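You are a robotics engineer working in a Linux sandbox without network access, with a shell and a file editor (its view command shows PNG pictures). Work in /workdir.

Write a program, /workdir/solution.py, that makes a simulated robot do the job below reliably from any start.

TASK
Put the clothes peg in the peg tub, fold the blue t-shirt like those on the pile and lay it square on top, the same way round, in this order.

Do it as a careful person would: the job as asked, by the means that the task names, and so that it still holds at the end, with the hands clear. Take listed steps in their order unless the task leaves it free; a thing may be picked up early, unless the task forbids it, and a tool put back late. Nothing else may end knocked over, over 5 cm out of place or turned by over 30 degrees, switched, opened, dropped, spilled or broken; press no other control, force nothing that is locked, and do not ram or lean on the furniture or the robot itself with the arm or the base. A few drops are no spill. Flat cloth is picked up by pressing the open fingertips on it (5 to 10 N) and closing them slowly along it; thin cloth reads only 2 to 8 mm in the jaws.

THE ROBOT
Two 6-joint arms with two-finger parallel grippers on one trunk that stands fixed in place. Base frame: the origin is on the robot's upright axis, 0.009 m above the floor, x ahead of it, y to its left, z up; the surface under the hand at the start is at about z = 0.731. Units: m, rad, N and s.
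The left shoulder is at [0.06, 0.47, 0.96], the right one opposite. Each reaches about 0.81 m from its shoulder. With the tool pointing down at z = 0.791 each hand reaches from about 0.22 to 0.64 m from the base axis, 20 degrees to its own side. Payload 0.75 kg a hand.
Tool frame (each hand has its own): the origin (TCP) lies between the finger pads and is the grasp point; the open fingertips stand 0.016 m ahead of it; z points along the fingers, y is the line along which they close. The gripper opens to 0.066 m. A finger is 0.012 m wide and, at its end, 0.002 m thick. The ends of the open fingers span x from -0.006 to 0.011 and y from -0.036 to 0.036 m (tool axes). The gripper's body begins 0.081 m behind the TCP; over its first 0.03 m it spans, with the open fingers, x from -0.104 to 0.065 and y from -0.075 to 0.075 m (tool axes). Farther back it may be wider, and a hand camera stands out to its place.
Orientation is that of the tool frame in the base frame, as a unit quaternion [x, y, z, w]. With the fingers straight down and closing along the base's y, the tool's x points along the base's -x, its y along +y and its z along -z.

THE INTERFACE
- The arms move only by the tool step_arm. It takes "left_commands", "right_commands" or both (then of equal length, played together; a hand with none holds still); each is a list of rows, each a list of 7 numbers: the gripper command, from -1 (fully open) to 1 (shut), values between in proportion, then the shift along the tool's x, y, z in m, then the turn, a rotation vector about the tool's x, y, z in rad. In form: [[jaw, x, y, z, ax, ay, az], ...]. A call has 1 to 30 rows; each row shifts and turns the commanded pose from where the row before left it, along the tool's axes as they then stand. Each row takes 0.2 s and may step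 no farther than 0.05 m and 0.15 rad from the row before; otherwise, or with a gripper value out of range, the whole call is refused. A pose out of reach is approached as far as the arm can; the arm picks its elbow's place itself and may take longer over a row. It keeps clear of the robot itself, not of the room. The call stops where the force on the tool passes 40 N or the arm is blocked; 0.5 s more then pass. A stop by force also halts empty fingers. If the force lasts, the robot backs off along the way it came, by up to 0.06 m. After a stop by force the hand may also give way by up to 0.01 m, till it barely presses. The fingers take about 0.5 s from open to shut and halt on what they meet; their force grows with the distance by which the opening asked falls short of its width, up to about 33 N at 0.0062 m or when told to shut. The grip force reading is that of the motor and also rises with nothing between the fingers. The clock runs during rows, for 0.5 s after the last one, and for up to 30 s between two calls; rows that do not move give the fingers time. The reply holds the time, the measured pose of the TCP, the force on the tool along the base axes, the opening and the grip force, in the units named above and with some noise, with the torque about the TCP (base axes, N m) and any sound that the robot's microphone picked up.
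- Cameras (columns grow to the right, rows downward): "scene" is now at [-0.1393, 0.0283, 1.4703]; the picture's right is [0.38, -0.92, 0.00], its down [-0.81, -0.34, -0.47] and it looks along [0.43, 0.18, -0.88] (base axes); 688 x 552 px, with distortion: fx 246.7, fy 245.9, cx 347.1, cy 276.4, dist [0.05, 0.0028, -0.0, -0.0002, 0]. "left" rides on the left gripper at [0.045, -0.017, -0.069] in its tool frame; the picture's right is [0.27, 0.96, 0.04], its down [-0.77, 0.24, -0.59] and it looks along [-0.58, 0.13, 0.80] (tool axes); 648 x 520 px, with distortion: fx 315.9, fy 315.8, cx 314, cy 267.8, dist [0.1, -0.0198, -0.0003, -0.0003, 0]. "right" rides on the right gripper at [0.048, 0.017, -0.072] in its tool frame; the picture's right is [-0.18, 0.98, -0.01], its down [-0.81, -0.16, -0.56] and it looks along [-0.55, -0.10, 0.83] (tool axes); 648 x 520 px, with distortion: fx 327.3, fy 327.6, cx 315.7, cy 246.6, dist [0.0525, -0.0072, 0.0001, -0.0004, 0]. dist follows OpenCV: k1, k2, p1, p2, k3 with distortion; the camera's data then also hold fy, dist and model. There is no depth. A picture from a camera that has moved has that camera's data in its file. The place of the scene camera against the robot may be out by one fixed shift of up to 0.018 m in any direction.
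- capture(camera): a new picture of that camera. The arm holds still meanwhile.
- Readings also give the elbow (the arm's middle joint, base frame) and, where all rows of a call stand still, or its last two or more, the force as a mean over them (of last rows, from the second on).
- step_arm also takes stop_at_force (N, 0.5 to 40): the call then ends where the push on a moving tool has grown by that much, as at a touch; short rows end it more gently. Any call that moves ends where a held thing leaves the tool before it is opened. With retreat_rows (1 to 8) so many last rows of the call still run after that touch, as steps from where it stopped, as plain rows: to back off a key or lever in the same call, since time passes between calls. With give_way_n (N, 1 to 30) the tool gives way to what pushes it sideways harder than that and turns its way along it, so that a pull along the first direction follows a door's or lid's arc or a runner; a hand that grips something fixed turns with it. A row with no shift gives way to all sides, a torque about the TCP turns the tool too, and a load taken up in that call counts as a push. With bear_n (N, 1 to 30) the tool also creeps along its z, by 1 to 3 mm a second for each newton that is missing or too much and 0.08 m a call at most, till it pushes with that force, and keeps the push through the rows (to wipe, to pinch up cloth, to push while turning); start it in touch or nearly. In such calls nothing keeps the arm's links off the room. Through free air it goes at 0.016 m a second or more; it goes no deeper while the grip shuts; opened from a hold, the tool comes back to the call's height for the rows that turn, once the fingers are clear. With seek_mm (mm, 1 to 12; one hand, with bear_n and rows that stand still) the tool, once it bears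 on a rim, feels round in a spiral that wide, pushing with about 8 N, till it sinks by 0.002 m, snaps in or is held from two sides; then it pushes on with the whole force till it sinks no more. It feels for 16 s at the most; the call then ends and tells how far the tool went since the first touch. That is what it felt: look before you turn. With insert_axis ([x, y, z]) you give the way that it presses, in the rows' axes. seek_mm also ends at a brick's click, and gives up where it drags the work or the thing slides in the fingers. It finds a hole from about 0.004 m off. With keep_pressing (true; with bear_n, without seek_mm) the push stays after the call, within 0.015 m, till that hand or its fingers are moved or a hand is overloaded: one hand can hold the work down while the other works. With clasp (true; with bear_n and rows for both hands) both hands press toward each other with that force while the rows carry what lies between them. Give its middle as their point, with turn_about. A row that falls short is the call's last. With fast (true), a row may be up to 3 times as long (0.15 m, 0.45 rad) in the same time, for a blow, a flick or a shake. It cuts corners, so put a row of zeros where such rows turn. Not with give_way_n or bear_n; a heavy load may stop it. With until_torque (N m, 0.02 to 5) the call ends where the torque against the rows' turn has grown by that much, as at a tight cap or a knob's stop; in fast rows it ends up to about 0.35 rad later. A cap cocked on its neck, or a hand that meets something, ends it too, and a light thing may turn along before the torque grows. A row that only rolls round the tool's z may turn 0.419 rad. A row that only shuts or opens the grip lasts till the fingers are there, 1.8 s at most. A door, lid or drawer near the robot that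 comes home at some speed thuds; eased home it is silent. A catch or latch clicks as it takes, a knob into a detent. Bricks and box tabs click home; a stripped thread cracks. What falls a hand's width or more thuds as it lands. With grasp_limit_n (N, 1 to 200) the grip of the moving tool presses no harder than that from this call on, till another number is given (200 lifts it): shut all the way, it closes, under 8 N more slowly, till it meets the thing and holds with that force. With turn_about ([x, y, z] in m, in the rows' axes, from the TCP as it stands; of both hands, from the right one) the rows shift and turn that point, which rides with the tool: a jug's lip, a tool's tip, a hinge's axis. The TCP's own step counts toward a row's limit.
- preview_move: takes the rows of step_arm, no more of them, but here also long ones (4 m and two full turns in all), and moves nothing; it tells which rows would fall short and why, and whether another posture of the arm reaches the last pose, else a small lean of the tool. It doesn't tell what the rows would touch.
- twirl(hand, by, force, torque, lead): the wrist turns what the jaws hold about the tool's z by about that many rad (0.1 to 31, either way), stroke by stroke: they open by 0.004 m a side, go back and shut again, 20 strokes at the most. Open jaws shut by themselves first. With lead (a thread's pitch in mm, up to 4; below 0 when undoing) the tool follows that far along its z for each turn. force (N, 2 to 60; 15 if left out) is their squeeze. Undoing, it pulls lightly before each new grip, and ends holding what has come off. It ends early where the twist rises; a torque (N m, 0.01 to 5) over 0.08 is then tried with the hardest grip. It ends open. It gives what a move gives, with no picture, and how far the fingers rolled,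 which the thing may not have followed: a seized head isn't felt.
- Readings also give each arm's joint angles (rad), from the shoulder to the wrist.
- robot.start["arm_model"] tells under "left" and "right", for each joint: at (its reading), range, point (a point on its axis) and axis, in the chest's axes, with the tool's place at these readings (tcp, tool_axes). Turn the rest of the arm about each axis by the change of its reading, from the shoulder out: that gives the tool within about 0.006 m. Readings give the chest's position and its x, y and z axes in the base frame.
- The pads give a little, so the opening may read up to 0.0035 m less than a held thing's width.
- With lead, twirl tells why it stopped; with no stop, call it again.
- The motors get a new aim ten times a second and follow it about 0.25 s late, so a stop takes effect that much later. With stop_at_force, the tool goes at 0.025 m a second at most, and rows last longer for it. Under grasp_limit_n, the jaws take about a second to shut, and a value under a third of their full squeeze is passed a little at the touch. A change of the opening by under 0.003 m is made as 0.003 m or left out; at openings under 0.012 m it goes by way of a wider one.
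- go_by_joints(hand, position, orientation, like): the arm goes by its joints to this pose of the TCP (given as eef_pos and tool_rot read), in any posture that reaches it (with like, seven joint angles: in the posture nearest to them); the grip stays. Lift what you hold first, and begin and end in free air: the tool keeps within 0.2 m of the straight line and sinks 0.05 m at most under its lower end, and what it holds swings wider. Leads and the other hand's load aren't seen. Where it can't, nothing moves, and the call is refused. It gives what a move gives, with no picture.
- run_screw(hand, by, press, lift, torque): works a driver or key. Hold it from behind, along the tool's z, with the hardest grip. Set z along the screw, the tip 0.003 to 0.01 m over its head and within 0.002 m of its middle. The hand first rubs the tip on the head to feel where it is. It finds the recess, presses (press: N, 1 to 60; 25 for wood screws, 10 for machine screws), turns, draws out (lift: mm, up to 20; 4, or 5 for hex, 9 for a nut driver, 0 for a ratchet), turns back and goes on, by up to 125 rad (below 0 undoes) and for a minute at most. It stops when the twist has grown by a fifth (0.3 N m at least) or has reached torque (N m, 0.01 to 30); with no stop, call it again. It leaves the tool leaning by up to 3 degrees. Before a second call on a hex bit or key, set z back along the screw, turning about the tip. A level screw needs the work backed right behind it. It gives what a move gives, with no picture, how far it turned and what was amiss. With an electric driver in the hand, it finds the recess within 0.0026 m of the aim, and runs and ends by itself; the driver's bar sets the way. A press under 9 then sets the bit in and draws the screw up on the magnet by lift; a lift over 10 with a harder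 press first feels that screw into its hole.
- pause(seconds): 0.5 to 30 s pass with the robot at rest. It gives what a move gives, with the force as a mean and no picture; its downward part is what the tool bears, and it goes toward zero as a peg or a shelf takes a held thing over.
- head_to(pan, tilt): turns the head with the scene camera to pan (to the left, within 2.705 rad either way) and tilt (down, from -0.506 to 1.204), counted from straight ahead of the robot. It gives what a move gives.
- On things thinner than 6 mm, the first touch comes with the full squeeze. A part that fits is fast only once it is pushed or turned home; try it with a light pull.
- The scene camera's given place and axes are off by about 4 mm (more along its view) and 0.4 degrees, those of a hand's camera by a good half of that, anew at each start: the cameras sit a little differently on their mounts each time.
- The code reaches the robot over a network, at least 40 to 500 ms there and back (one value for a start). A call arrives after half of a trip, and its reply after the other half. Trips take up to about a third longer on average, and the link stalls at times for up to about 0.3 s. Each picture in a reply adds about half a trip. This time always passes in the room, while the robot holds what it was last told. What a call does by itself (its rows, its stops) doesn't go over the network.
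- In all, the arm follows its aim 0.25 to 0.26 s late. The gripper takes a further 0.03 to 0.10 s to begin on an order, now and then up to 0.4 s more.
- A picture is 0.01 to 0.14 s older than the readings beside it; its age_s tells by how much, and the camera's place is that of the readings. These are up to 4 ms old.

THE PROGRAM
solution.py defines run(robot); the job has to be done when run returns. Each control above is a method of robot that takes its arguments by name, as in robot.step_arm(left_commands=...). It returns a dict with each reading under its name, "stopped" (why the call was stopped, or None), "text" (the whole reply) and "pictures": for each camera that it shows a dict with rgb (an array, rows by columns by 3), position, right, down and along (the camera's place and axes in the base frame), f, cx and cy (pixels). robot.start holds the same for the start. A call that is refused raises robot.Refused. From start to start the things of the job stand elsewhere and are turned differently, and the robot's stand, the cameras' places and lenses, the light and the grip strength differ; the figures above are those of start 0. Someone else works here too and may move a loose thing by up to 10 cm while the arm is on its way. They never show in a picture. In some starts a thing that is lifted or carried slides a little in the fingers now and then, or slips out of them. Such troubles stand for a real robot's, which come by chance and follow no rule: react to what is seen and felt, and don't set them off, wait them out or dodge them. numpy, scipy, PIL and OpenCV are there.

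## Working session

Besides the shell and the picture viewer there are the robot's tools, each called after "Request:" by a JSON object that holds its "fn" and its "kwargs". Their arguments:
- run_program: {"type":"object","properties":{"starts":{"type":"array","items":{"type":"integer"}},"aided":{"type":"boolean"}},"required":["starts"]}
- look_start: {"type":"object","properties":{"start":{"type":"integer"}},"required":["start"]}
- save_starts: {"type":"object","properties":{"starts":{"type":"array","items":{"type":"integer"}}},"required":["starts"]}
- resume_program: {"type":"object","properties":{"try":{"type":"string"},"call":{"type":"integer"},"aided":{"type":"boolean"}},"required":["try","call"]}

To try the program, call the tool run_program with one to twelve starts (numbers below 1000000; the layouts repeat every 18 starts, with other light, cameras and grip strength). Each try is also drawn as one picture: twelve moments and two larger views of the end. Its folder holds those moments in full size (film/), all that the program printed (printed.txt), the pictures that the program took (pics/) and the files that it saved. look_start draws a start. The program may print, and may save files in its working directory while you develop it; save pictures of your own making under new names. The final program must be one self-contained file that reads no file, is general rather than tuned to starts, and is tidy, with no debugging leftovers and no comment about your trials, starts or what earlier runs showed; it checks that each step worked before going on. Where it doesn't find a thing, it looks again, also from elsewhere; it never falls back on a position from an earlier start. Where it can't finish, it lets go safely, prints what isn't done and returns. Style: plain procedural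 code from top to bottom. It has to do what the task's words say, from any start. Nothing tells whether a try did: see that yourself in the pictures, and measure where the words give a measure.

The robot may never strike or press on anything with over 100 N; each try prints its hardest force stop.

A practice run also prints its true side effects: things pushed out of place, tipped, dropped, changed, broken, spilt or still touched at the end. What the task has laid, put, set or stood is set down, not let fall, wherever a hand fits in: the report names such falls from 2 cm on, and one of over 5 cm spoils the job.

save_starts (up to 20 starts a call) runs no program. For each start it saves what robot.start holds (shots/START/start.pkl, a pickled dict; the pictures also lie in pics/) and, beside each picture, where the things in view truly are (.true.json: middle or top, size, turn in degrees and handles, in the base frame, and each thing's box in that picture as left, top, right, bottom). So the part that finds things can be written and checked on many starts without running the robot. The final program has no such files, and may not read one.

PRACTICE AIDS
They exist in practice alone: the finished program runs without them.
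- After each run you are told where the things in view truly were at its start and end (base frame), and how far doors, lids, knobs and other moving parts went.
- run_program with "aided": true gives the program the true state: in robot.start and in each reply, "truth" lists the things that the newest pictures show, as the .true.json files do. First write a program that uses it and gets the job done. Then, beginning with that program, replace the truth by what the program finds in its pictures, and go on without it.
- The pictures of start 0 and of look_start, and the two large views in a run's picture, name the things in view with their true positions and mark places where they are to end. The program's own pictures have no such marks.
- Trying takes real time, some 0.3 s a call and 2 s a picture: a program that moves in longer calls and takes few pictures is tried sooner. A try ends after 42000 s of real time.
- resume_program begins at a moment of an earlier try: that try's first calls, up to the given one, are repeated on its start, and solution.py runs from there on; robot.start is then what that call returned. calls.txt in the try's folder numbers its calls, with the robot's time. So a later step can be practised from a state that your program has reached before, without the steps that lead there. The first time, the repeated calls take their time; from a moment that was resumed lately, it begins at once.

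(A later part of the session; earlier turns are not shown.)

View /workdir/dev/t.png

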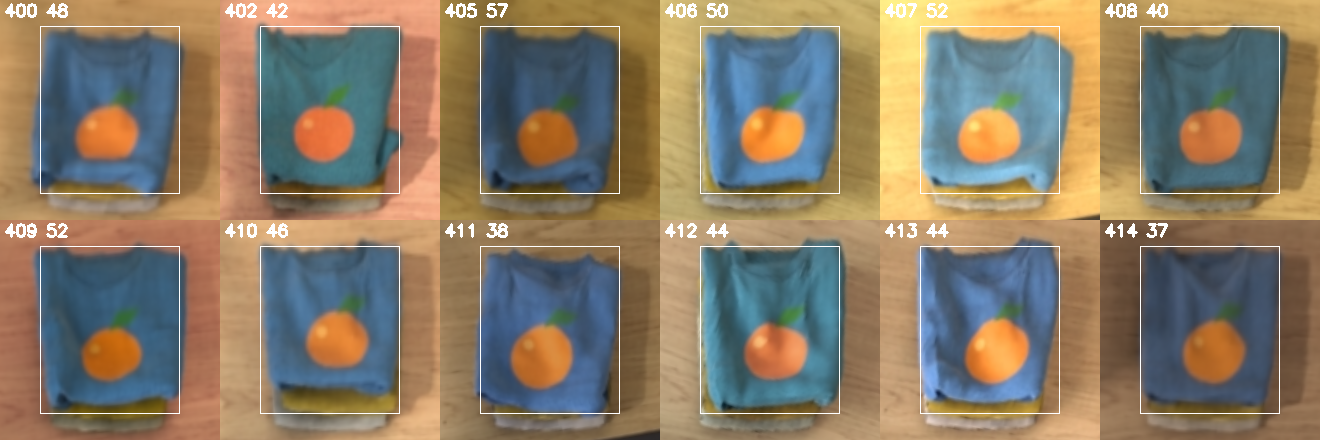

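```bash
cd /workdir && cat src/0_head.py src/a_vision.py
```

```text
"""Puts the clothes peg in its tub, folds the blue t-shirt and lays it on the pile."""

import contextlib
import re

import cv2
import numpy as np
from scipy import ndimage, optimize
from scipy.spatial.transform import Rotation

RED, GREEN, BLUE = 0, 1, 2
UP = np.array([0.0, 0.0, 1.0])

CELL = 0.002
GRID = np.stack(np.meshgrid(np.arange(0.10, 0.90, CELL), np.arange(-0.70, 0.70, CELL)), axis=-1)
WORK_AREA = (GRID[..., 0] > 0.22) & (GRID[..., 0] < 0.80) & (np.abs(GRID[..., 1]) < 0.54)

# Left halves of the things' outlines, as (along, across) in metres.
TUB_OUTLINE = np.array([[-0.0545, 0], [-0.0545, 0.04], [-0.049, 0.0455], [0.049, 0.0455], [0.0545, 0.04], [0.0545, 0]])
PILE_OUTLINE = np.array([[-0.109, 0], [-0.105, 0.07], [-0.095, 0.084], [0.088, 0.09], [0.1, 0.065], [0.11, 0.05],
                         [0.097, 0.028], [0.093, 0]])
SHIRT_OUTLINE = np.array([[0, 0], [0, 0.166], [0.265, 0.166], [0.25, 0.203], [0.34, 0.26], [0.405, 0.15],
                          [0.44, 0.072], [0.455, 0.057], [0.435, 0]])
HALVED_OUTLINE = np.array([[0.211, 0], [0.211, 0.16], [0.25, 0.166], [0.265, 0.2], [0.31, 0.21], [0.36, 0.166],
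                           [0.41, 0.164], [0.41, 0.135], *SHIRT_OUTLINE[-3:]])
PILE_COLOUR_MIXES = ((0, 0.45, -0.45), (0.12, 0.45, -0.45), (0.3, 0.45, -0.45), (0.8, -0.4, -0.2), (-0.4, 0.5, -0.3))
PILE_SIZE = np.array([0.229, 0.189])
TUB_HEIGHT, PILE_HEIGHT, PACKET_HEIGHT, CLOTH = 0.04, 0.041, 0.058, 0.003
ROUGH_TABLE_HEIGHT = 0.74

UPPER_ARM, FOREARM, HAND, FINGERTIP = 0.3058, 0.3, 0.2157, 0.016
MOST_STRETCH, MOST_SHOULDER_PITCH = 0.591, 1.378
JOINT_FRICTION = np.array([0.004, 0.010, 0.010])
FINGERS_DOWN = Rotation.from_quat([0, 1, 0, 0])
WIDE, EMPTY = 0.066, 0.0008
HEAD_POSE = {"pan": 0.0, "tilt": 0.95}

PEG_GRIP_HEIGHT, PEG_REACH = 0.005, 0.66
SHARED_SPOT = np.array([0.4, 0.0])

PILE_WORK_SPOT = {"middle": np.array([0.385, -0.13]), "heading": 3, "play": 0.015}
WORK_REACH, STAND_CLEARANCE = 0.78, 0.183
PUSH_HEIGHT, PUSH_LEAN, PUSH_REACH, LONGEST_PUSH = 0.008, 17, 0.665, 0.12
PUSH_CURVE, PUSH_DRIFT, PILE_SIDE_NORMAL = 100, 0.035, 88

HALF_FOLD, HALF_FOLD_GRIP = 0.205, 0.14
# The held fold's way down: how far left of its last place, and how high.
HALF_FOLD_PATH = ((0.225, 0.29), (0.225, 0.235), (0.19, 0.19), (0.14, 0.175), (0.08, 0.13), (0.03, 0.07), (0, 0.02))
SIDE_FOLD_GRIPS = ((0.388, 0.093), (0.231, 0.093))
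SIDE_FOLD_FORCE, SEVERAL_LAYERS, TAUT_LAG = 13, 0.004, 0.013
PINCH_LEANS, CARRY_LEANS = (-5, 28), (0, 26)
# The held fold's way over the pile: along it, to its left and above it, then in degrees the fold's turn, its slope
# and the tilt of the hands.
SIDE_FOLD_PATH = ((-0.002, 0.072, 0.37, 3, 0, 0),
                  (-0.002, 0.06, 0.315, 3, 0, 0),
                  (0.002, -0.033, 0.222, 5, 4, 0),
                  (0.005, -0.115, 0.173, 8, 11, 0),
                  (-0.002, -0.041, 0.141, 5, 8, 0),
                  (-0.01, 0.025, 0.078, 2, 4, 8),
                  (-0.01, 0.064, 0.026, 1, 0, 24))


def direction(heading):
    return np.array([np.cos(np.radians(heading)), np.sin(np.radians(heading))])


def heading_of(vector):
    return np.degrees(np.arctan2(vector[1], vector[0]))


def turned(points, heading):
    cos, sin = direction(heading)
    return np.asarray(points) @ np.array([[cos, sin], [-sin, cos]])


def mirrored(half_outline):
    return np.vstack([half_outline, half_outline[::-1] * [1, -1]])


# ---------------------------------------------------------------- seeing

def top_view(picture, height):
    """The picture redrawn on the level plane at this height; columns run along x, rows along y."""
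    rays = np.dstack([GRID, np.full(GRID.shape[:2], height)]) - picture["position"]
    depth = np.maximum(rays @ picture["along"], 1e-3)
    x, y = rays @ picture["right"] / depth, rays @ picture["down"] / depth
    radius2 = np.minimum(x * x + y * y, 3.5)
    gain = 1 + picture["dist"][0] * radius2 + picture["dist"][1] * radius2 ** 2
    columns = np.float32(x * gain * picture["f"] + picture["cx"])
    rows = np.float32(y * gain * picture["fy"] + picture["cy"])
    rgb = cv2.GaussianBlur(np.float32(picture["rgb"]), (0, 0), 0.5)
    return cv2.remap(rgb, columns, rows, cv2.INTER_LINEAR) + 1


def tint(view, more, less):
    """How far one colour channel outweighs another, from -1 to 1, whatever the brightness."""
    return (view[..., more] - view[..., less]) / (view[..., more] + view[..., less])


def sample(image, points):
    """Values of a top view's map at points in metres."""
    cells = (np.asarray(points) - GRID[0, 0]) / CELL
    return ndimage.map_coordinates(np.float32(image), [cells[..., 1], cells[..., 0]], order=1, mode="nearest")


def within(point, radius):
    return np.linalg.norm(GRID - point[:2], axis=-1) < radius


def largest(mask):
    labels, count = ndimage.label(mask)
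    return labels == 1 + np.argmax(np.bincount(labels.ravel())[1:]) if count else mask


def table_colour(view):
    bare = WORK_AREA & (tint(view, BLUE, RED) < 0.03) & (view.sum(-1) > 120)
    return np.median(view[bare], axis=0)


def shirt_mask(view):
    """Where the blue shirt lies, with its print."""
    blueness = tint(view, BLUE, RED)
    core = largest(ndimage.binary_opening((blueness > 0.12) & (view[..., BLUE] > 45), iterations=2))
    if core.sum() * CELL ** 2 < 0.008:
        return None
    half_covered = tint(np.median(view[core], axis=0) + table_colour(view), BLUE, RED)
    mask = ndimage.binary_dilation(core, iterations=3) & (blueness > half_covered)
    return ndimage.binary_fill_holes(mask)


def find_print(view, area):
    """The middle of the shirt's round orange print, from its border with the blue."""
    blueness = tint(view, BLUE, RED)
    reddish = (tint(view, RED, GREEN) > 0.1) | (view[..., RED] > 245)
    orange = (blueness < -0.2) & reddish & (view[..., RED] > 50) & area
    orange = largest(ndimage.binary_opening(orange, iterations=2))
    rim = orange & ~ndimage.binary_erosion(orange) & ndimage.binary_dilation(blueness > 0.12, iterations=5)
    points = GRID[rim]
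    if len(points) < 45:
        return None
    fit = optimize.least_squares(lambda c: np.linalg.norm(points - c[:2], axis=1) - c[2],
                                 [*points.mean(0), 0.04], loss="cauchy", f_scale=0.0015)
    return fit.x[:2] if 0.03 < fit.x[2] < 0.05 and np.median(np.abs(fit.fun)) < 0.002 else None


def on_shirt(shirt, points):
    """Table places of points given from the hem's middle: toward the collar, and to the left of that."""
    return shirt["hem"] + turned(np.asarray(points) * shirt["scale"], shirt["heading"])


def find_shirt(picture, half_outline):
    """Fits the outline of the flat or the halved t-shirt to the blue area."""
    mask = shirt_mask(top_view(picture, CLOTH))
    if mask is None:
        return None
    outside = (ndimage.distance_transform_edt(~mask) - ndimage.distance_transform_edt(mask)) * CELL
    corners = mirrored(half_outline)
    outline = np.vstack([np.linspace(a, b, int(np.linalg.norm(b - a) / 0.01) + 1, endpoint=False)
                         for a, b in zip(corners, corners[1:])])

    def as_shirt(values):
        return {"hem": values[:2], "heading": values[2], "scale": values[3], "mask": mask, "outside": outside}

    def gaps(values):
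        return np.append(sample(outside, on_shirt(as_shirt(values), outline)), 0.1 * (values[3] - 1))

    middle, units, fits = GRID[mask].mean(0), np.array([1, 1, 300, 3]), []
    along = (corners[:, 0].min() + corners[:, 0].max()) / 2 - 0.005
    for headings in np.arange(-44, 316, 4).reshape(6, -1):
        values = min((np.array([*(middle - along * direction(heading)), heading, 1]) for heading in headings),
                     key=lambda guess: np.abs(gaps(guess)).sum())
        for tolerance in (0.01, 0.003):
            fit = optimize.least_squares(lambda change: gaps(values + (change - 1) * units), np.ones(4),
                                         loss="cauchy", f_scale=tolerance, diff_step=5e-4, x_scale=0.01, max_nfev=30)
            values = values + (fit.x - 1) * units
        fits.append({**as_shirt(values), "match": np.mean(np.abs(fit.fun) < 0.006)})
    return max(fits, key=lambda shirt: shirt["match"])


def find_peg(view, area, sharpness=0.6):
    """A thin red thing of a peg's length: its middle and the heading of its long side."""
    unseen = ndimage.binary_dilation(view.max(-1) <= 1)
    redness = np.where(unseen, 1, np.maximum(tint(view, RED, GREEN), -0.05) * (view[..., RED] > 40))
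    redness = cv2.morphologyEx(redness, cv2.MORPH_TOPHAT, cv2.getStructuringElement(cv2.MORPH_ELLIPSE, (19, 19)))
    redness[unseen] = 0
    found = []
    for _ in range(5):
        peak = np.argmax(cv2.blur(redness, (3, 3)) * area)
        level, around = redness.flat[peak], within(GRID.reshape(-1, 2)[peak], 0.09)
        if level < 0.15:
            break
        labels, _ = ndimage.label(ndimage.binary_closing((redness > sharpness * level) & around, iterations=3))
        blob = labels == labels.flat[peak]
        area = area & ~ndimage.binary_dilation(blob, iterations=3)
        if blob.sum() < 100:
            continue
        heading = (heading_of(np.linalg.eigh(np.cov(GRID[blob].T))[1][:, 1]) + 90) % 180 - 90
        low, high = np.percentile(turned(GRID[blob], -heading), [0.5, 99.5], axis=0)
        length, width = high - low
        if 0.05 < length < 0.1 and 0.01 < width < 0.5 * length:
            found.append((level - 10 * abs(length - 0.072), heading, turned((low + high) / 2, heading)))
    if not found:
        return None
    _, heading, middle = max(found, key=lambda entry: entry[0])
    return {"middle": middle, "heading": heading}


def draw_template(outline, foot_shift, wall_level):
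    """How a thing shows in a top view at the height of its top, with the walls that face the camera."""
    half = int((np.linalg.norm(outline, axis=1).max() + np.linalg.norm(foot_shift) + 0.015) / CELL)
    top, foot = (np.int32(np.round(4 * (points / CELL + half) + 1.5)) for points in (outline, outline + foot_shift))
    fine = np.zeros((8 * half + 4, 8 * half + 4), np.float32)
    cv2.fillConvexPoly(fine, cv2.convexHull(np.vstack([top, foot])), wall_level)
    cv2.fillPoly(fine, [top], 1.0)
    template = cv2.resize(fine, None, fx=0.25, fy=0.25, interpolation=cv2.INTER_AREA)
    weight = cv2.dilate(np.float32(template > 0), cv2.getStructuringElement(cv2.MORPH_ELLIPSE, (15, 15)))
    return cv2.GaussianBlur(template, (0, 0), 1), weight


def find_shape(score, area, half_outline, headings, lens, wall_height=0.0, wall_level=0.0):
    """Where an outline best explains a score map; lens is the camera's place, its z counted from the thing's top."""
    outline = mirrored(half_outline)
    length, width = np.ptp(outline, axis=0)
    inner, outer = (cv2.blur(score, (int(side / CELL),) * 2) for side in (0.8 * width, 1.7 * length))
    blobs = (inner - outer) * area
    padded = cv2.copyMakeBorder(score, 150, 150, 150, 150, cv2.BORDER_REPLICATE)

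    def match(near, heading, scale, reach):
        foot_shift = (lens[:2] - near) * wall_height / (lens[2] + wall_height)
        template, weight = draw_template(turned(outline * scale, heading), foot_shift, wall_level)
        column, row = np.int32(np.round((near - GRID[0, 0]) / CELL)) + 150
        span = len(template) // 2 + reach
        window = padded[row - span:row + span + 1, column - span:column + span + 1]
        result = cv2.matchTemplate(window, template, cv2.TM_CCOEFF_NORMED, mask=weight)
        _, quality, _, cell = cv2.minMaxLoc(np.where(np.abs(result) <= 1, result, 0))
        middle = GRID[0, 0] + CELL * (np.array([column, row]) - 150 + cell - reach)
        return {"match": quality, "middle": middle, "heading": heading, "scale": scale}

    def best(shapes):
        return max(shapes, key=lambda shape: shape["match"])

    shapes = []
    for _ in range(3):
        near = GRID.reshape(-1, 2)[np.argmax(blobs)]
        blobs = blobs * ~within(near, width)
        shapes += [match(near, heading, (1, 1), 15) for heading in headings]
    shape = best(shapes)
    for step in (3, 1):
        shape = best(match(shape["middle"], shape["heading"] + step * k, shape["scale"], 3) for k in range(-3, 4))
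        shape = best(match(shape["middle"], shape["heading"], (along, across), 3)
                     for along in (0.96, 1, 1.04) for across in (0.96, 1, 1.04))
    return shape


def find_tub(picture, area=WORK_AREA, wall_height=TUB_HEIGHT):
    view = top_view(picture, TUB_HEIGHT)
    blueness = tint(view, BLUE, RED)
    paleness = np.clip(blueness - tint(table_colour(view), BLUE, RED), -0.03, 0.35)
    dark = view.sum(-1) < 0.33 * table_colour(view).sum()
    paleness[dark | ndimage.binary_dilation(blueness > 0.15, iterations=4)] = 0
    red = ndimage.binary_dilation(tint(view, RED, GREEN) > tint(table_colour(view), RED, GREEN) + 0.08, iterations=4)
    paleness[red] = ndimage.grey_closing(paleness, size=19)[red]
    lens = picture["position"] - UP * TUB_HEIGHT
    tub = find_shape(paleness, area, TUB_OUTLINE, range(-90, 90, 10), lens, wall_height, 0.55)
    return tub if tub["match"] > 0.72 else None


def find_pile(picture):
    """The pile's yellow top shirt, heading away to its collar, by the colour mix that sets it off from the table."""
    view = top_view(picture, PILE_HEIGHT - 0.006)
    contrast = np.log(view / table_colour(view))
    best, to_beat = None, 0.65
    for mix in PILE_COLOUR_MIXES:
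        score = np.clip(contrast @ np.float32(mix), 0, 0.6) * (tint(view, GREEN, BLUE) > 0.05)
        pile = find_shape(score, WORK_AREA, PILE_OUTLINE, range(-180, 180, 6), picture["position"])
        if pile["match"] > to_beat and abs(pile["heading"]) < 60:
            best, to_beat = pile, pile["match"]
        if to_beat > 0.9:
            break
    return best


def find_packet(picture):
    """Where the folded blue shirt lies on top of the pile."""
    mask = shirt_mask(top_view(picture, PACKET_HEIGHT))
    if mask is None:
        return None
    return cv2.fillConvexPoly(np.uint8(mask), cv2.convexHull(cv2.findNonZero(np.uint8(mask))), 1) > 0


def find_covered_pile(picture, pile, packet):
    """Where the pile lies now, from how the folded shirt on it has moved since both were seen."""
    moved = find_packet(picture)
    if moved is None:
        return None
    before, now = GRID[packet].mean(0), GRID[moved].mean(0)
    turn = max(range(-40, 41), key=lambda angle: sample(moved, now + turned(GRID[packet] - before, angle)).sum())
    return {"middle": now + turned(pile["middle"] - before, turn), "heading": pile["heading"] + turn}
```

```bash
cd /workdir && cat src/b_motion.py src/c_peg.py
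```

```text
# ---------------------------------------------------------------- moving
# A pose is [x, y, z, yaw, lean_x, lean_y]: the middle of the fingertips as the scene camera places it, with z
# counted from the table, then the hand's turn about the vertical and the lean of its fingers in degrees.

def pose(point, height, yaw=0.0, lean=0.0):
    return np.array([point[0], point[1], height, yaw, *(lean * direction(yaw))])


def raised(aim, by):
    return aim + [0, 0, by, 0, 0, 0]


def rotation_of(aim):
    lean = Rotation.from_rotvec(np.radians([aim[5], -aim[4], 0]))
    return lean * Rotation.from_rotvec(np.radians([0, 0, aim[3]])) * FINGERS_DOWN


def from_shoulder(arm, point):
    return point[:2] + arm["shift"][:2] - arm["shoulder"][:2]


def wrist_of(arm, aims):
    """The wrist's place, counted from the shoulder."""
    lean = np.radians(aims[..., 4:])
    angle = np.linalg.norm(lean, axis=-1, keepdims=True)
    fingers = np.concatenate([lean * np.sinc(angle / np.pi), -np.cos(angle)], axis=-1)
    return aims[..., :3] + arm["shift"] - HAND * fingers - arm["shoulder"]


def joint_angles(wrist):
    """The arm's swing, the upper arm's pitch from the vertical and the elbow's bend."""
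    span = np.linalg.norm(wrist, axis=-1)
    at_shoulder = np.arccos(np.clip((UPPER_ARM ** 2 + span ** 2 - FOREARM ** 2) / (2 * UPPER_ARM * span), -1, 1))
    at_elbow = np.arccos(np.clip((UPPER_ARM ** 2 + FOREARM ** 2 - span ** 2) / (2 * UPPER_ARM * FOREARM), -1, 1))
    swing = np.arctan2(wrist[..., 1], wrist[..., 0])
    return np.stack([swing, np.arccos(wrist[..., 2] / span) - at_shoulder, np.pi - at_elbow], axis=-1)


def reachable(arm, aims):
    wrist = wrist_of(arm, aims)
    return (np.linalg.norm(wrist, axis=-1) < MOST_STRETCH) & (joint_angles(wrist)[..., 1] < MOST_SHOULDER_PITCH)


def into_reach(arm, aim):
    """The pose, leaning away from the shoulder as far as the reach demands, and drawn in if that is not enough."""
    outward = direction(heading_of(from_shoulder(arm, aim)))
    options = aim + np.outer(np.arange(0, 85, 0.5), [0, 0, 0, 0, *outward])
    for _ in range(100):
        if reachable(arm, options).any():
            return options[np.argmax(reachable(arm, options))]
        options[:, :2] -= 0.003 * outward
        if _ == 2: log("    ! drawn in", arm["side"], aim.round(3))  #DBG
    return aim


def command_for(arm, aim):
    """The TCP pose to ask for, so that the soft joints come to rest at this pose and press as wanted."""
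    aim = into_reach(arm, aim)
    rotation, tip, wrist = rotation_of(aim), aim[:3] + arm["shift"] - arm["shoulder"], wrist_of(arm, aim)
    angles = joint_angles(wrist)
    arm["slack"] = np.clip(arm["slack"] + (angles - arm.get("angles", angles)) / 0.008, -1, 1)
    arm["angles"] = angles
    outward = np.array([np.cos(angles[0]), np.sin(angles[0]), 0])
    sideways = np.cross(UP, outward)
    elbow = UPPER_ARM * (np.sin(angles[1]) * outward + np.cos(angles[1]) * UP)
    upper_lever, fore_lever = elbow @ outward, (wrist - elbow) @ outward
    extra = JOINT_FRICTION * arm["slack"] - [0, 0.048 * upper_lever + 0.04 * fore_lever, 0.048 * fore_lever]
    extra += arm["push"] * np.array([0, tip @ outward / 265, (tip - elbow) @ outward / 227])
    position = tip - rotation.apply(UP * FINGERTIP)
    for pivot, vector in ((wrist, np.cross(UP, tip - wrist) * arm["push"] / 100), (elbow, sideways * extra[2]),
                          (0, sideways * extra[1] + UP * extra[0])):
        turn = Rotation.from_rotvec(vector)
        position, rotation = pivot + turn.apply(position - pivot), turn * rotation
    return position + arm["shoulder"], rotation


def reading(arm, name):
    return np.array(arm["reply"][f"{arm['side']}_{name}"])


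def tool_pose(arm):
    return reading(arm, "eef_pos"), Rotation.from_quat(reading(arm, "tool_rot"))


def fingertips(arm):
    position, rotation = tool_pose(arm)
    return position + rotation.apply(UP * FINGERTIP) - arm["shift"]


def holds(arm):
    return arm["opening"] == 0 and reading(arm, "gripper_width") > EMPTY


def new_arm(robot, side):
    sign = 1 if side == "left" else -1
    arm = {"robot": robot, "side": side, "sign": sign, "shoulder": np.array([0.06, 0.47 * sign, 0.96]),
           "reply": robot.start, "opening": WIDE, "slack": 0, "push": 0,
           "shift": UP * ROUGH_TABLE_HEIGHT, "floor": 0.001, "twist": 0}
    arm["aim"] = np.append(fingertips(arm), [0, 0, 0])
    arm["command"] = command_for(arm, arm["aim"])[0], FINGERS_DOWN
    return arm


def rows_to(arms, aims):
    """The rows, as many for each hand, that take the commanded poses on to these aims."""
    goals = [command_for(arm, aim) for arm, aim in zip(arms, aims)]
    shifts = [goal[0] - arm["command"][0] for arm, goal in zip(arms, goals)]
    turns = [(arm["command"][1].inv() * goal[1]).as_rotvec() for arm, goal in zip(arms, goals)]
    count = 1 + int(max(np.linalg.norm(shifts, axis=1).max() / 0.0495, np.linalg.norm(turns, axis=1).max() / 0.149))
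    rows = []
    for arm, goal, shift, turn in zip(arms, goals, shifts, turns):
        axes = arm["command"][1] * Rotation.from_rotvec(np.outer(np.arange(count) / count, turn))
        jaw = float(np.clip(1 - 2 * arm["opening"] / WIDE, -1, 1))
        rows.append([[jaw, *step, *(turn / count).tolist()] for step in axes.inv().apply(shift / count).tolist()])
        arm["command"] = goal
    return list(zip(*rows))


def move(arms, path, step=0.04, opening=None, **guard):
    """Takes the hands along a path with a pose for each in every entry; tells whether the guard let them finish."""
    aims, last = [], np.array([arm["aim"] for arm in arms])
    for goal in np.reshape(path, (-1, len(arms), 6)):
        change = goal - last
        count = max(np.linalg.norm(change[:, :3], axis=1).max() / step, np.linalg.norm(change[:, 3:], axis=1).max() / 7)
        aims += list(np.linspace(last, goal, int(count) + 2)[1:])
        last = goal
    for arm in arms:
        arm["opening"] = arm["opening"] if opening is None else opening
    done, setbacks = 0, 0
    while done < len(aims):
        rows, reached = [], []
        while done < len(aims) and len(rows) < 24:
            new_rows = rows_to(arms, aims[done])
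            done += 1
            rows, reached = rows + new_rows, reached + [done] * len(new_rows)
        commands = {f"{arm['side']}_commands": [row[k] for row in rows[:30]] for k, arm in enumerate(arms)}
        reply = arms[0]["robot"].step_arm(**commands, **guard)
        cut_short = re.search(r"(stopped in|out of reach.*?) row (\d+)", reply["text"])
        if cut_short:
            done, setbacks = reached[max(0, min(int(cut_short[2]), len(rows)) - 1)], setbacks + 1
        for arm, aim in zip(arms, aims[done - 1]):
            arm["reply"], arm["aim"] = reply, aim
            if reply["stopped"]:
                arm["command"] = tool_pose(arm)
            elif cut_short or len(rows) > 30:
                arm["command"] = command_for(arm, aim)
                trim(arm, 1.0)
        note(arms, reply)  #DBG
        if guard and reply["stopped"]:
            return False
        if setbacks > 6 or re.search("force on the tool passed|was blocked", reply["text"]):
            raise RuntimeError("an arm could not go its way")
    return True


def trim(arm, turn_share=0.3):
    """Makes the next move good for what the hand now lacks of its aim."""
    aim = into_reach(arm, arm["aim"])
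    turn = Rotation.from_rotvec((tool_pose(arm)[1] * rotation_of(aim).inv()).as_rotvec() * turn_share)
    arm["command"] = arm["command"][0] + fingertips(arm) - aim[:3], turn * arm["command"][1]


def set_jaws(arms, opening):
    move(arms, [arm["aim"] for arm in arms], opening=opening)


def descend(arm, aim, opening=None):
    """Comes down on a pose, making good the hand's error just before it."""
    move([arm], [raised(aim, 0.03), raised(aim, 0.016)], opening=opening)
    trim(arm)
    move([arm], aim, step=0.01)


def rise(arms, by):
    for arm in arms:
        arm["push"] = 0
    move(arms, [raised(arm["aim"], by) for arm in arms])


def press(arms, force):
    """Lowers the hovering hands, and rolls them, until both fingertips of each share about this force."""
    for arm in arms:
        free_force, free_moment = np.clip(reading(arm, "ft_force")[2], -1, 3), reading(arm, "moment")
        trim(arm)
        arm["push"], yaw, gain, roll = 0.7 * force, arm["aim"][3], 1.2, 0
        move([arm], raised(arm["aim"], 0.008 - arm["aim"][2]), step=0.01)
        trace = []  #DBG
        for _ in range(16):
            load = reading(arm, "ft_force")[2] - free_force
            uneven = (reading(arm, "moment") - free_moment)[:2] @ direction(yaw) / (max(load, 8) * arm["opening"] / 2)
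            gain *= 0.5 if roll * uneven < 0 else 1
            roll = gain * np.sign(uneven) if load > 3 and abs(uneven) > 0.45 else 0
            sink = 0.003 if load < 0.4 * force else 0.0015 if load < 0.8 * force else 0
            if load > 3: trace.append("%.0f/%.1f" % (load, uneven))  #DBG
            if not roll and not sink:
                break
            move([arm], arm["aim"] + [0, 0, -sink, 0, *(roll * direction(yaw + 90))])
        show("press", [arm], *trace)  #DBG
        if load < 0.4 * force:
            raise RuntimeError("the fingers did not find the table")


def park(arms):
    """Takes the hands up and out of the scene camera's view."""
    homes = [pose((0.36, 0.51 * arm["sign"]), 0.25) for arm in arms]
    ways = [0.75 * arm["aim"] + 0.25 * home for arm, home in zip(arms, homes)]
    move(arms, [[raised(way, max(0, 0.2 - way[2])) for way in ways], homes], step=0.047)


def set_down(arms):
    """Lowers whatever the hands hold until it rests, lets go and clears the hands."""
    for arm in arms:
        arm["push"], arm["aim"] = 0, np.append(fingertips(arm), arm["aim"][3:])
    laden = [arm for arm in arms if holds(arm)]
    for arm in arms:
        if not holds(arm):
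            rise([arm], max(0, 0.15 - arm["aim"][2]))
            park([arm])
    if laden:
        move(laden, [raised(arm["aim"], 0.012 - arm["aim"][2]) for arm in laden], stop_at_force=10)
        set_jaws(laden, 0.04)
        rise(laden, 0.12)
        park(laden)


def capture(arm):
    """A picture from the hand's camera, placed in the frame of the poses."""
    picture = arm["robot"].capture(camera=arm["side"])["pictures"][arm["side"]]
    return {**picture, "position": picture["position"] - arm["shift"]}


def look(arms):
    """A picture from the scene camera, placed in the frame of the poses."""
    picture = arms[0]["robot"].capture(camera="scene")["pictures"]["scene"]
    return {**picture, "position": picture["position"] - UP * arms[1]["shift"]}


def seek(arms, name, finder, close_by=False):
    """What the finder makes of a scene picture; failing that, of other views, and of close ones from the hands."""
    found = finder(look(arms))
    for pan, tilt in ((0.35, 1.1), (-0.35, 0.8)):
        if found is None:
            log("    ! looking again for", name)  #DBG
            park(arms)
            arms[0]["robot"].head_to(pan=pan, tilt=tilt)
            found = finder(look(arms))
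            arms[0]["robot"].head_to(**HEAD_POSE)
    for arm in arms:
        if found is None and close_by:
            for side in np.arange(0.42, 0.05, -0.08):
                move([arm], pose((0.5, side * arm["sign"]), 0.2, -90 * arm["sign"]))
                found = finder(capture(arm))
                if found is not None:
                    break
            log("    ! by hand", side, found)  #DBG
            park([arm])
    if found is None:
        raise RuntimeError(f"the {name} was not found")
    return found


def calibrate(arm, arms):
    """Ties the hand's readings to the table by a touch, and to the scene camera by the shirt's print."""
    for _ in range(3):
        scene = look(arms)
        view = top_view(scene, CLOTH)
        mask = shirt_mask(view)
        if mask is None:
            mask = seek(arms, "blue t-shirt", lambda picture: shirt_mask(top_view(picture, CLOTH)))
        spot = find_print(view, mask)
        hover = pose(GRID[mask].mean(0) if spot is None else spot, 0.028, -50 * arm["sign"], 10)
        move([arm], [raised(hover, 0.1), hover], opening=WIDE)
        close_up = capture(arm)
        press([arm], 6)
        error = UP * (fingertips(arm) - 0.002)
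        arm["shift"], arm["aim"] = arm["shift"] + error, raised(arm["aim"], -error[2])
        rise([arm], 0.08)
        area = within(hover, 0.08)
        by_scene = find_print(top_view(scene, CLOTH + error[2] * (arm is arms[1])), area)
        by_hand = find_print(top_view(close_up, CLOTH + error[2]), area)
        log("cal", arm["side"], arm["shift"][2].round(4), by_scene, by_hand)  #DBG
        if by_scene is not None and by_hand is not None and np.linalg.norm(by_hand - by_scene) < 0.035:
            arm["shift"][:2] += by_hand - by_scene
            arm["aim"] = arm["aim"] - [*(by_hand - by_scene), 0, 0, 0, 0]
            return
        park([arm])


# ---------------------------------------------------------------- the peg

def peg_pose(arm, middle, heading, height):
    """A pose across the peg, leaning along it no more than the reach demands."""
    bearing = heading_of(from_shoulder(arm, middle))
    yaw = bearing + (heading - bearing + 90) % 180 - 90
    options = np.array([pose(middle, height, yaw, lean) for lean in range(36)])
    return options[np.argmax(reachable(arm, options))]


def holds_peg(arm):
    return 0.006 < reading(arm, "gripper_width") < 0.035


def pick_peg(arm, peg, ground):
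    """Takes the peg from a surface of this height, by the hand's own camera; tells whether it is held."""
    move([arm], peg_pose(arm, peg["middle"], peg["heading"], 0.11), opening=WIDE)
    for _ in range(4):
        hover = peg_pose(arm, peg["middle"], peg["heading"], 0.045)
        move([arm], hover)
        peg = find_peg(top_view(capture(arm), ground + 0.012), within(hover, 0.14))
        log("peg", arm["side"], hover.round(3), peg)  #DBG
        if peg is None:
            break
        if np.linalg.norm(peg["middle"] - hover[:2]) < 0.012:
            grasp = peg_pose(arm, peg["middle"], peg["heading"], ground + PEG_GRIP_HEIGHT)
            descend(arm, grasp, opening=0.05)
            set_jaws([arm], 0)
            show("peg", [arm])  #DBG
            if holds_peg(arm):
                rise([arm], 0.07)
            if holds_peg(arm):
                return True
            if holds(arm):
                move([arm], grasp)
            set_jaws([arm], 0.05)
            break
    rise([arm], 0.07)
    return False


def hand_over_peg(arm, view):
    """Sets the peg down crosswise on a plain spot that both hands reach."""
    room = ndimage.minimum_filter(ndimage.distance_transform_edt(tint(view, BLUE, RED) > 0.12), size=(37, 1)) * CELL
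    merit = np.minimum(room, 0.025) - 0.3 * np.linalg.norm(GRID - SHARED_SPOT, axis=-1)
    spot = GRID.reshape(-1, 2)[np.argmax(merit)]
    aim = pose(spot, CLOTH + PEG_GRIP_HEIGHT, -90 * arm["sign"], np.linalg.norm(arm["aim"][4:]))
    move([arm], raised(aim, 0.07))
    descend(arm, aim)
    set_jaws([arm], 0.04)
    rise([arm], 0.05)


def fetch_peg(arms, area):
    """Gets the peg into the left hand, by way of the right one where it lies too far off."""
    left, right = arms
    for _ in range(7):
        peg = seek(arms, "clothes peg", lambda picture: find_peg(top_view(picture, 0.012), area, 0.38), close_by=True)
        view = top_view(look(arms), CLOTH)
        cloth = shirt_mask(view)
        from_left, from_right = (np.linalg.norm(from_shoulder(arm, peg["middle"])) for arm in arms)
        arm = left if from_left < max(PEG_REACH, from_right) else right
        if pick_peg(arm, peg, 0 if cloth is None else CLOTH * sample(cloth, [peg["middle"]])[0]):
            if arm is left:
                rise([left], 0.07)
                return
            hand_over_peg(right, view)
        park([arm])
    raise RuntimeError("the peg could not be picked up")


def lower_into_tub(arms, tub, offset):
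    """Lays the peg that the left hand holds on the floor of the tub, which that hand sees shifted by this offset."""
    left = arms[0]
    for _ in range(6):
        aim = peg_pose(left, tub["middle"] + offset, tub["heading"], PEG_GRIP_HEIGHT + 0.004)
        move([left], raised(aim, 0.145))
        tub = find_tub(look(arms)) or tub
        log("tub", left["aim"], tub["middle"], offset)  #DBG
        if not holds(left):
            return
        if np.linalg.norm(tub["middle"] + offset - aim[:2]) > 0.006:
            continue
        move([left], [raised(aim, 0.145), raised(aim, TUB_HEIGHT + 0.012)])
        trim(left)
        free = reading(left, "ft_force")[2]
        move([left], raised(aim, TUB_HEIGHT - 0.016), step=0.01)
        show("rim", [left], free)  #DBG
        if reading(left, "ft_force")[2] - free < 4:
            move([left], aim, step=0.012)
            show("in tub", [left])  #DBG
            set_jaws([left], reading(left, "gripper_width") + 0.014)
            rise([left], 0.06)
            return
        rise([left], 0.1)
    raise RuntimeError("the peg could not be lowered into the tub")


def look_into_tub(arms, tub):
    """The tub, how far from there the left hand's camera sees it, and whether the peg lies in it."""
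    left = arms[0]
    hover = peg_pose(left, tub["middle"], tub["heading"], 0.09)
    move([left], [raised(hover, 0.07), hover - [*(0.022 * direction(hover[3])), 0, 0, 0, 0]], opening=WIDE)
    picture = capture(left)
    rise([left], 0.07)
    park([left])
    tub = seek(arms, "peg tub", find_tub, close_by=True)
    close_up = find_tub(picture, within(hover, 0.06), 0)
    if close_up is None or np.linalg.norm(close_up["middle"] - tub["middle"]) > 0.025:
        close_up = tub
    peg = find_peg(top_view(picture, 0.015), within(hover, 0.06))
    log("inside", peg and mm(peg["middle"] - close_up["middle"]), mm(close_up["middle"] - tub["middle"]))  #DBG
    inside = peg is not None and np.abs(turned(peg["middle"] - close_up["middle"], -tub["heading"])).max() < 0.032
    return tub, close_up["middle"] - tub["middle"], inside


def put_peg_in_tub(arms):
    tub, offset, inside = look_into_tub(arms, seek(arms, "peg tub", find_tub, close_by=True))
    for _ in range(4):
        fetch_peg(arms, WORK_AREA & ~within(tub["middle"], 0.05))
        lower_into_tub(arms, tub, offset)
        tub, offset, inside = look_into_tub(arms, {"middle": arms[0]["aim"][:2], "heading": arms[0]["aim"][3]})
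        if inside:
            return
    raise RuntimeError("the peg could not be put in the tub")
```

```bash
cd /workdir && cat src/d_fold.py src/z_debug.py
```

```text
# ---------------------------------------------------------------- the pile

def pile_arc(pile, goal):
    """The turn and the leftward length of the gentle arc on which the pile, going sideways, ends most like the goal."""
    way = goal["middle"] - pile["middle"]
    turns = np.linspace(-1, 1, 41) * PUSH_CURVE * np.linalg.norm(way)
    misses = way @ direction(pile["heading"] + turns / 2) - PUSH_DRIFT * np.linalg.norm(way)
    turn = turns[np.argmin(np.hypot(misses / goal["play"], (pile["heading"] + turns - goal["heading"]) / 7))]
    return turn, way @ direction(pile["heading"] + turn / 2 + 90)


def along_arc(pile, turn, length):
    return {"middle": pile["middle"] + length * direction(pile["heading"] + turn / 2 + 90),
            "heading": pile["heading"] + turn}


def on_pile(pile, points):
    """Table places of points given from the pile's middle: toward the collar, and to the left of that."""
    return pile["middle"] + turned(points, pile["heading"])


def push_path(pile, turn, length, gap):
    """Poses of two fingers against the pile's side, this far from its middle, while it goes along an arc."""
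    side = np.sign(length)
    contact = (0.01 * np.radians(turn) / length, -side * gap)
    places = [along_arc(pile, share * turn, share * length) for share in np.linspace(0, 1, 10)]
    return np.array([pose(on_pile(place, contact), PUSH_HEIGHT, place["heading"] + side * PILE_SIDE_NORMAL, PUSH_LEAN)
                     for place in places])


def push(arm, path, over_table):
    """Comes down beside the pile and follows the path as far as the hand reaches; gives its last pose on it."""
    forward = np.array([*direction(path[0, 3]), 0, 0, 0, 0])
    path = path - [0, 0, 0, arm["twist"], 0, 0]
    begin = path[0] - 0.036 * forward
    move([arm], [raised(begin, 0.16), raised(begin, 0.02)], opening=WIDE)
    if over_table:
        press([arm], 5)
        arm["floor"] = np.clip(fingertips(arm)[2] - 0.002, -0.008, 0.008)
        path[:, 4:] += (arm["aim"] - begin)[4:]
        rise([arm], 0.03)
    path = raised(path, arm["floor"])
    reach = max(PUSH_REACH, np.linalg.norm(from_shoulder(arm, path[0])) + 0.025)
    way_in = [path[0] - 0.036 * forward, path[0] - 0.02 * forward]
    for way in (way_in, [aim for aim in path if np.linalg.norm(from_shoulder(arm, aim)) < reach]):
        trim(arm)
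        if not move([arm], way, step=0.015, stop_at_force=25):
            arm["floor"] += 0.003
            break
    show("push", [arm], "floor", mm(path[0, 2] - PUSH_HEIGHT), "turn %.0f" % (arm["aim"][3] - path[0, 3]))  #DBG
    end = arm["aim"]
    move([arm], [raised(end - 0.03 * forward, height) for height in (0.006, 0.14)])
    park([arm])
    return end


def slide_pile(arms, finder, goal):
    """Slides the pile sideways to the goal in short pushes, looking after each; gives where it then lies."""
    left, right = arms
    pile, gap = seek(arms, "pile", finder), 0.096
    clear_of_edge = pile["middle"][1] + 0.04
    for _ in range(10):
        turn, length = pile_arc(pile, goal)
        piles(pile)  #DBG
        if goal["leeway"][0] < -length < goal["leeway"][1]:
            return pile
        pushes = np.ceil(abs(length) / LONGEST_PUSH)
        path = push_path(pile, turn / pushes, length / pushes, gap)
        beyond_right = length < 0 and not reachable(right, path[0] + [0, 0.02, 0, 0, 0, 0])
        arm = left if beyond_right and np.linalg.norm(from_shoulder(left, path[0])) < PUSH_REACH + 0.008 else right
        end = push(arm, path, length < 0 or pile["middle"][1] > clear_of_edge)
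        before, pile = pile, seek(arms, "pile", finder)
        if np.linalg.norm(pile["middle"] - before["middle"]) > 0.03:
            # The pile's side lines up with the fingers, which shows how far the hand is turned from its reading.
            twist = pile["heading"] + np.sign(length) * PILE_SIDE_NORMAL - end[3]
            arm["twist"] += 0.8 * (np.clip(twist, -12, 12) - arm["twist"])
            gap += 0.7 * (np.clip((pile["middle"] - end[:2]) @ direction(end[3] + twist), 0.075, 0.12) - gap)
    raise RuntimeError("the pile could not be slid to its place")


def home_spot(right, pile):
    """The pile's own place, a little farther out if a shirt on it would touch the robot's stand there."""
    nearest = on_pile(pile, [(-0.125, 0.085), (-0.125, -0.085)])[:, 0].min() + right["shift"][0]
    middle = pile["middle"] + [np.clip(STAND_CLEARANCE - nearest, 0, 0.02), 0]
    return {"middle": middle, "heading": pile["heading"], "play": 0.007, "leeway": (-0.025, 0.015)}


def work_spot(left, pile):
    """The nearest place for the pile in which the left hand reaches beyond its right edge."""
    spot = along_arc(pile, *pile_arc(pile, PILE_WORK_SPOT))
    while np.linalg.norm(from_shoulder(left, on_pile(spot, (0.06, -0.12)))) > WORK_REACH and spot["middle"][1] < 0:
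        spot = along_arc(spot, 0, 0.005)
    return {**PILE_WORK_SPOT, **spot, "leeway": (-0.015, 0.1)}


# ---------------------------------------------------------------- the shirt

def pinch(arms, aims, opening, force, thickness):
    """Presses the open fingertips on the cloth and closes them, again where they get less than this thickness."""
    move(arms, [[raised(aim, height) for aim in aims] for height in (0.09, 0.03)], opening=opening)
    hands = arms
    for enough in (thickness, thickness, EMPTY, EMPTY):
        press(hands, force)
        set_jaws(hands, 0)
        show("close", hands)  #DBG
        for arm in hands:
            if reading(arm, "gripper_width") <= enough:
                # Opening under the same press spreads the gathered cloth out again.
                set_jaws([arm], opening)
            arm["push"] = 0
        move(hands, [raised(arm["aim"], 0.022) for arm in hands], step=0.01)
        show("raise", hands)  #DBG
        hands = [arm for arm in hands if not holds(arm)]
        if not hands:
            return
        force += 1.5
        set_jaws(hands, opening)
    raise RuntimeError("the cloth could not be pinched up")


def carry(arms, path, step=0.035):
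    """Takes the held cloth along a path; tells whether both hands still have it."""
    move(arms, path, step=step)
    show("carry", arms)  #DBG
    return all(holds(arm) for arm in arms)


def hands_on_line(middle, half, height, heading, leans=(0, 0)):
    """Poses of the left and the right hand at the ends of a line, closing across it."""
    ends = (middle + side * half * direction(heading) for side in (1, -1))
    return np.array([pose(end, height, heading, lean) for end, lean in zip(ends, leans)])


def let_go(arms, spread):
    set_jaws(arms, 0.03)
    apart = spread * direction(arms[0]["aim"][3])
    move(arms, [arm["aim"] + [*(arm["sign"] * apart), 0.08, 0, 0, 0] for arm in arms], step=0.025)
    park(arms)


def fold_in_half(arms, shirt, edge):
    """Lifts the shirt by its middle, turns it a quarter round and lays it down with the collar half on top."""
    middle, heading, half = on_shirt(shirt, (HALF_FOLD, 0)), shirt["heading"] - 90, HALF_FOLD_GRIP
    move(arms, hands_on_line(middle, half + 0.03, 0.18, heading))
    pinch(arms, hands_on_line(middle, half, 0, heading), 0.045, 9, EMPTY)
    half += 0.002
    way_up = [hands_on_line(middle, half, 0.29, heading), hands_on_line(edge + [0, 0.1], half, 0.3, 20)]
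    way_down = [hands_on_line(edge + [0, back], half, height, 0) for back, height in HALF_FOLD_PATH]
    if not (carry(arms, way_up + way_down[:1]) and carry(arms, way_down[1:], 0.025)):
        return False
    let_go(arms, 0)
    return True


def over_pile(pile, half, along, across, height, turn, slope, tilt):
    level, climb = half * direction(slope)
    heading = pile["heading"] + turn
    poses = hands_on_line(on_pile(pile, (along, across)), level, PILE_HEIGHT + height, heading, CARRY_LEANS)
    poses[:, 4:] += tilt * direction(heading - 90)
    return [raised(poses[0], -climb), raised(poses[1], climb)]


def fold_sides_onto_pile(arms, shirt, pile):
    """Hangs the halved shirt from a side's fold line and lays it to and fro on the pile, so both sides end below."""
    at_shoulder, at_fold = on_shirt(shirt, SIDE_FOLD_GRIPS)
    middle, heading = (at_shoulder + at_fold) / 2, heading_of(at_shoulder - at_fold)
    half, stretch = np.linalg.norm(at_shoulder - at_fold) / 2, 0.006
    move(arms, hands_on_line(middle, half + 0.05, 0.18, heading, PINCH_LEANS))
    pinch(arms, hands_on_line(middle, half, 0, heading, PINCH_LEANS), 0.06, SIDE_FOLD_FORCE, SEVERAL_LAYERS)
    way_up = [hands_on_line(middle, half, 0.06, heading, PINCH_LEANS),
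              hands_on_line(middle + [0.04, -0.01], half, 0.26, heading, CARRY_LEANS),
              hands_on_line(middle + [0.07, -0.04], half, 0.41, 65, CARRY_LEANS)]
    if not carry(arms, way_up):
        return False
    for place in SIDE_FOLD_PATH:
        if not carry(arms, over_pile(pile, half + stretch, *place), 0.025):
            return False
        # A taut fold line holds the soft arms back a little.
        lag = 2 * (half + stretch) - np.linalg.norm(fingertips(arms[0]) - fingertips(arms[1]))
        log("lag", mm(stretch), mm(lag))  #DBG
        stretch = np.clip(stretch + 0.35 * (TAUT_LAG - lag), -0.005, 0.022)
    verdict(arms, "held")  #DBG
    let_go(arms, 0.02)
    return True


def make_fold(arms, outline, heading, fold, target):
    """Makes a fold in the shirt, which has to lie with this outline and about this heading; again if it slips."""
    def finder(picture):
        shirt = find_shirt(picture, outline)
        return shirt if shirt and shirt["match"] > 0.3 and abs(shirt["heading"] - heading) < 40 else None

    for _ in range(3):
        shirt = seek(arms, "smoothly lying t-shirt", finder)
        log("shirt" if heading > 100 else "halved", on_shirt(shirt, (0.435, 0)), *(round(shirt[k], 2) for k in ("heading", "scale", "match")), target, [a["shift"] for a in arms])  #DBG
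        if fold(arms, shirt, target):
            return
        log("    ! slipped")  #DBG
        set_down(arms)
    raise RuntimeError("the t-shirt kept slipping out of the fingers")


def packet_misfit(packet, pile):
    """By how much the folded shirt's worst edge misses the pile's."""
    edges = np.percentile(turned(GRID[packet] - pile["middle"], -pile["heading"]), [0.3, 99.7], axis=0)
    log("edges", mm(edges))  #DBG
    return np.abs(np.abs(edges) - PILE_SIZE / 2).max()


def fold_shirt_onto_pile(arms):
    """Only the right hand reaches the pile's place, so the pile is slid between the hands for the last fold."""
    pile = seek(arms, "pile", find_pile)
    spot, home = work_spot(arms[0], pile), home_spot(arms[1], pile)
    edge = np.array([0.4, on_pile(spot, mirrored(PILE_OUTLINE))[:, 1].max() + 0.04])
    make_fold(arms, SHIRT_OUTLINE, 180, fold_in_half, edge)
    try:
        pile = slide_pile(arms, find_pile, spot)
        mark(arms, "half", (home, pile))  #DBG
        make_fold(arms, HALVED_OUTLINE, 90, fold_sides_onto_pile, pile)
    except RuntimeError:
        set_down(arms)
        slide_pile(arms, find_pile, home)
        raise
    verdict(arms, 'laid')  #DBG
    mark(arms, "laid", (home, pile))  #DBG
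    packet = seek(arms, "folded t-shirt", find_packet)
    side_views(arms, pile)  #DBG
    slide_pile(arms, lambda picture: find_covered_pile(picture, pile, packet), home)
    verdict(arms, 'end')  #DBG
    if packet_misfit(packet, pile) > 0.025:
        raise RuntimeError("the folded t-shirt does not lie square on the pile")


def run(robot):
    arms = [new_arm(robot, "left"), new_arm(robot, "right")]
    to_do = ["putting the peg in the tub", "folding the t-shirt neatly onto the pile"]
    try:
        robot.head_to(**HEAD_POSE)
        park(arms)
        for arm in arms[::-1]:
            calibrate(arm, arms)
            park([arm])
        put_peg_in_tub(arms)
        to_do.pop(0)
        mark(arms, "peg", None)  #DBG
        fold_shirt_onto_pile(arms)
    except (RuntimeError, robot.Refused) as trouble:
        print(f"Not done: {' and '.join(to_do)} ({trouble}).")
        log("FAILED", trouble)  #DBG
        with contextlib.suppress(RuntimeError, robot.Refused):
            set_down(arms)


import os, pickle, time, traceback
START = int(os.getcwd().split('start')[-1]); DBG = {'calls': 0}
mm = lambda a: np.round(np.array(a, float) * 1000).astype(int).tolist()
def log(*a):
    with open('log.txt', 'a') as f, np.printoptions(precision=3, suppress=True): print(*a, file=f)
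def show(tag, arms, *extra):
    for a in arms:
        aim = into_reach(a, a['aim'])
        log('%3d %-6s t%3.0f %s' % (DBG['calls'], tag, a['reply']['time_s'], a['side'][0]), mm(fingertips(a)), 'e', mm(fingertips(a) - a['aim'][:3]), 'ln%.0f' % np.linalg.norm(aim[4:]), 'Fz', reading(a, 'ft_force')[2], 'mx%.2f' % tool_pose(a)[1].inv().apply(reading(a, 'moment'))[0], 'w %.1f' % (1000 * reading(a, 'gripper_width')), *extra)
def note(arms, r):
    for l in r['text'].split('\n'):
        if not l.startswith(('left_', 'right_', 'chest', 'head', 'time_s', 'left joints', 'right joints', 'stops so far')):
            log('    !', DBG['calls'], l.replace('out of reach, approached as far as the arm can', 'short')); show('!', arms)
def mark(arms, name, data):
    pickle.dump((DBG['last_move'], [{k: v for k, v in a.items() if k not in ('robot', 'reply')} for a in arms], data), open(name + '.pkl', 'wb'))
    log('mark', name, DBG['last_move'], 't', arms[0]['reply']['time_s'], 'wall', round(time.time() - DBG['t0']))
    if name == globals().get('STOP'): raise SystemExit
def peek(arms):
    look(arms)
def hang(arms):
    look(arms); t = DBG.get('truth', {}).get('blue t-shirt')
    if t:
        a, b = [fingertips(a) + a['shift'] for a in arms]; c, h = (a + b) / 2, heading_of(a - b) - 90
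        f = lambda q: mm(np.concatenate([turned((np.array(q) - c)[..., :2], -h), (np.array(q) - c)[..., 2:]], -1))
        log('HANG', f(t['corners']), 'own', f(t['own_corners']))
def piles(pile):
    T = DBG.get('truth', {}); y, w = T.get('folded yellow t-shirt'), T.get('folded white t-shirt')
    log('PILE seen', mm(pile['middle']), pile['heading'], *(('true', mm(y['centre'][:2]), y['yaw'] + 90, 'white', mm(np.subtract(w['centre'], y['centre'])[:2]), w['yaw'] - y['yaw']) if y and w else ()))
def verdict(arms, tag):
    look(arms); T = DBG.get('truth', {}); t, p = T.get('blue t-shirt'), T.get('folded yellow t-shirt')
    if t and p:
        f = lambda q: mm(turned(np.array(q)[..., :2] - p['centre'][:2], -p['yaw'] - 90))
        log('TRUE', tag, f(t['corners']), 'neck', f(t['neck']), 'own', f(t['own_corners']), 'top', mm(t['top_z'] - p['foot_top_z'][1]))
def side_views(arms, pile):
    if not globals().get('SIDE', True): return
    for a, (al, ac), yaw in zip(arms, ((0.0, 0.17), (0.0, -0.17)), (-90, 90)):
        p = pose(on_pile(pile, (al, ac)), 0.1, pile['heading'] + yaw, 38)
        move([a], [raised(p, .08), p], opening=WIDE); capture(a); rise([a], .08); park([a])
class Spy:
    def __init__(s, r): s.r, s.start, s.Refused = r, r.start, r.Refused
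    def __getattr__(s, n):
        def f(**k):
            r = getattr(s.r, n)(**k); DBG['calls'] += 1
            if n == 'step_arm': DBG['last_move'] = DBG['calls']
            if n == 'capture':
                DBG.setdefault('truth', {}).update({t['name']: t for t in r.get('truth', []) if 'centre' in t})
                DBG.setdefault('pics', {})[DBG['calls']] = (k['camera'], [a['shift'].copy() for a in DBG['arms']], [a['aim'].copy() for a in DBG['arms']], r.get('truth'))
                pickle.dump(DBG['pics'], open('pics.pkl', 'wb'))
            return r
        return f
real_run, real_new_arm = run, new_arm
def new_arm(robot, side):
    DBG.setdefault('arms', []).append(real_new_arm(robot, side)); return DBG['arms'][-1]
def run(robot):
    DBG['t0'] = time.time(); robot = Spy(robot)
    globals().update(VARIANTS.get(START, {})); log('variant', VARIANTS.get(START))
    try:
        if STATE:
            DBG['calls'], arms, data = pickle.loads(STATE); DBG['arms'] = arms
            for a in arms: a.update(robot=robot, reply=robot.start)
            resumed(arms, data)
        else:
            real_run(robot)
    except SystemExit: pass
    except Exception: log('CRASH', traceback.format_exc()[-700:])
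    log('end wall', round(time.time() - DBG['t0']))
    if globals().get('TURN_AWAY', True):
        robot.capture(camera='scene'); robot.head_to(pan=2.5, tilt=0); robot.capture(camera='scene')
```

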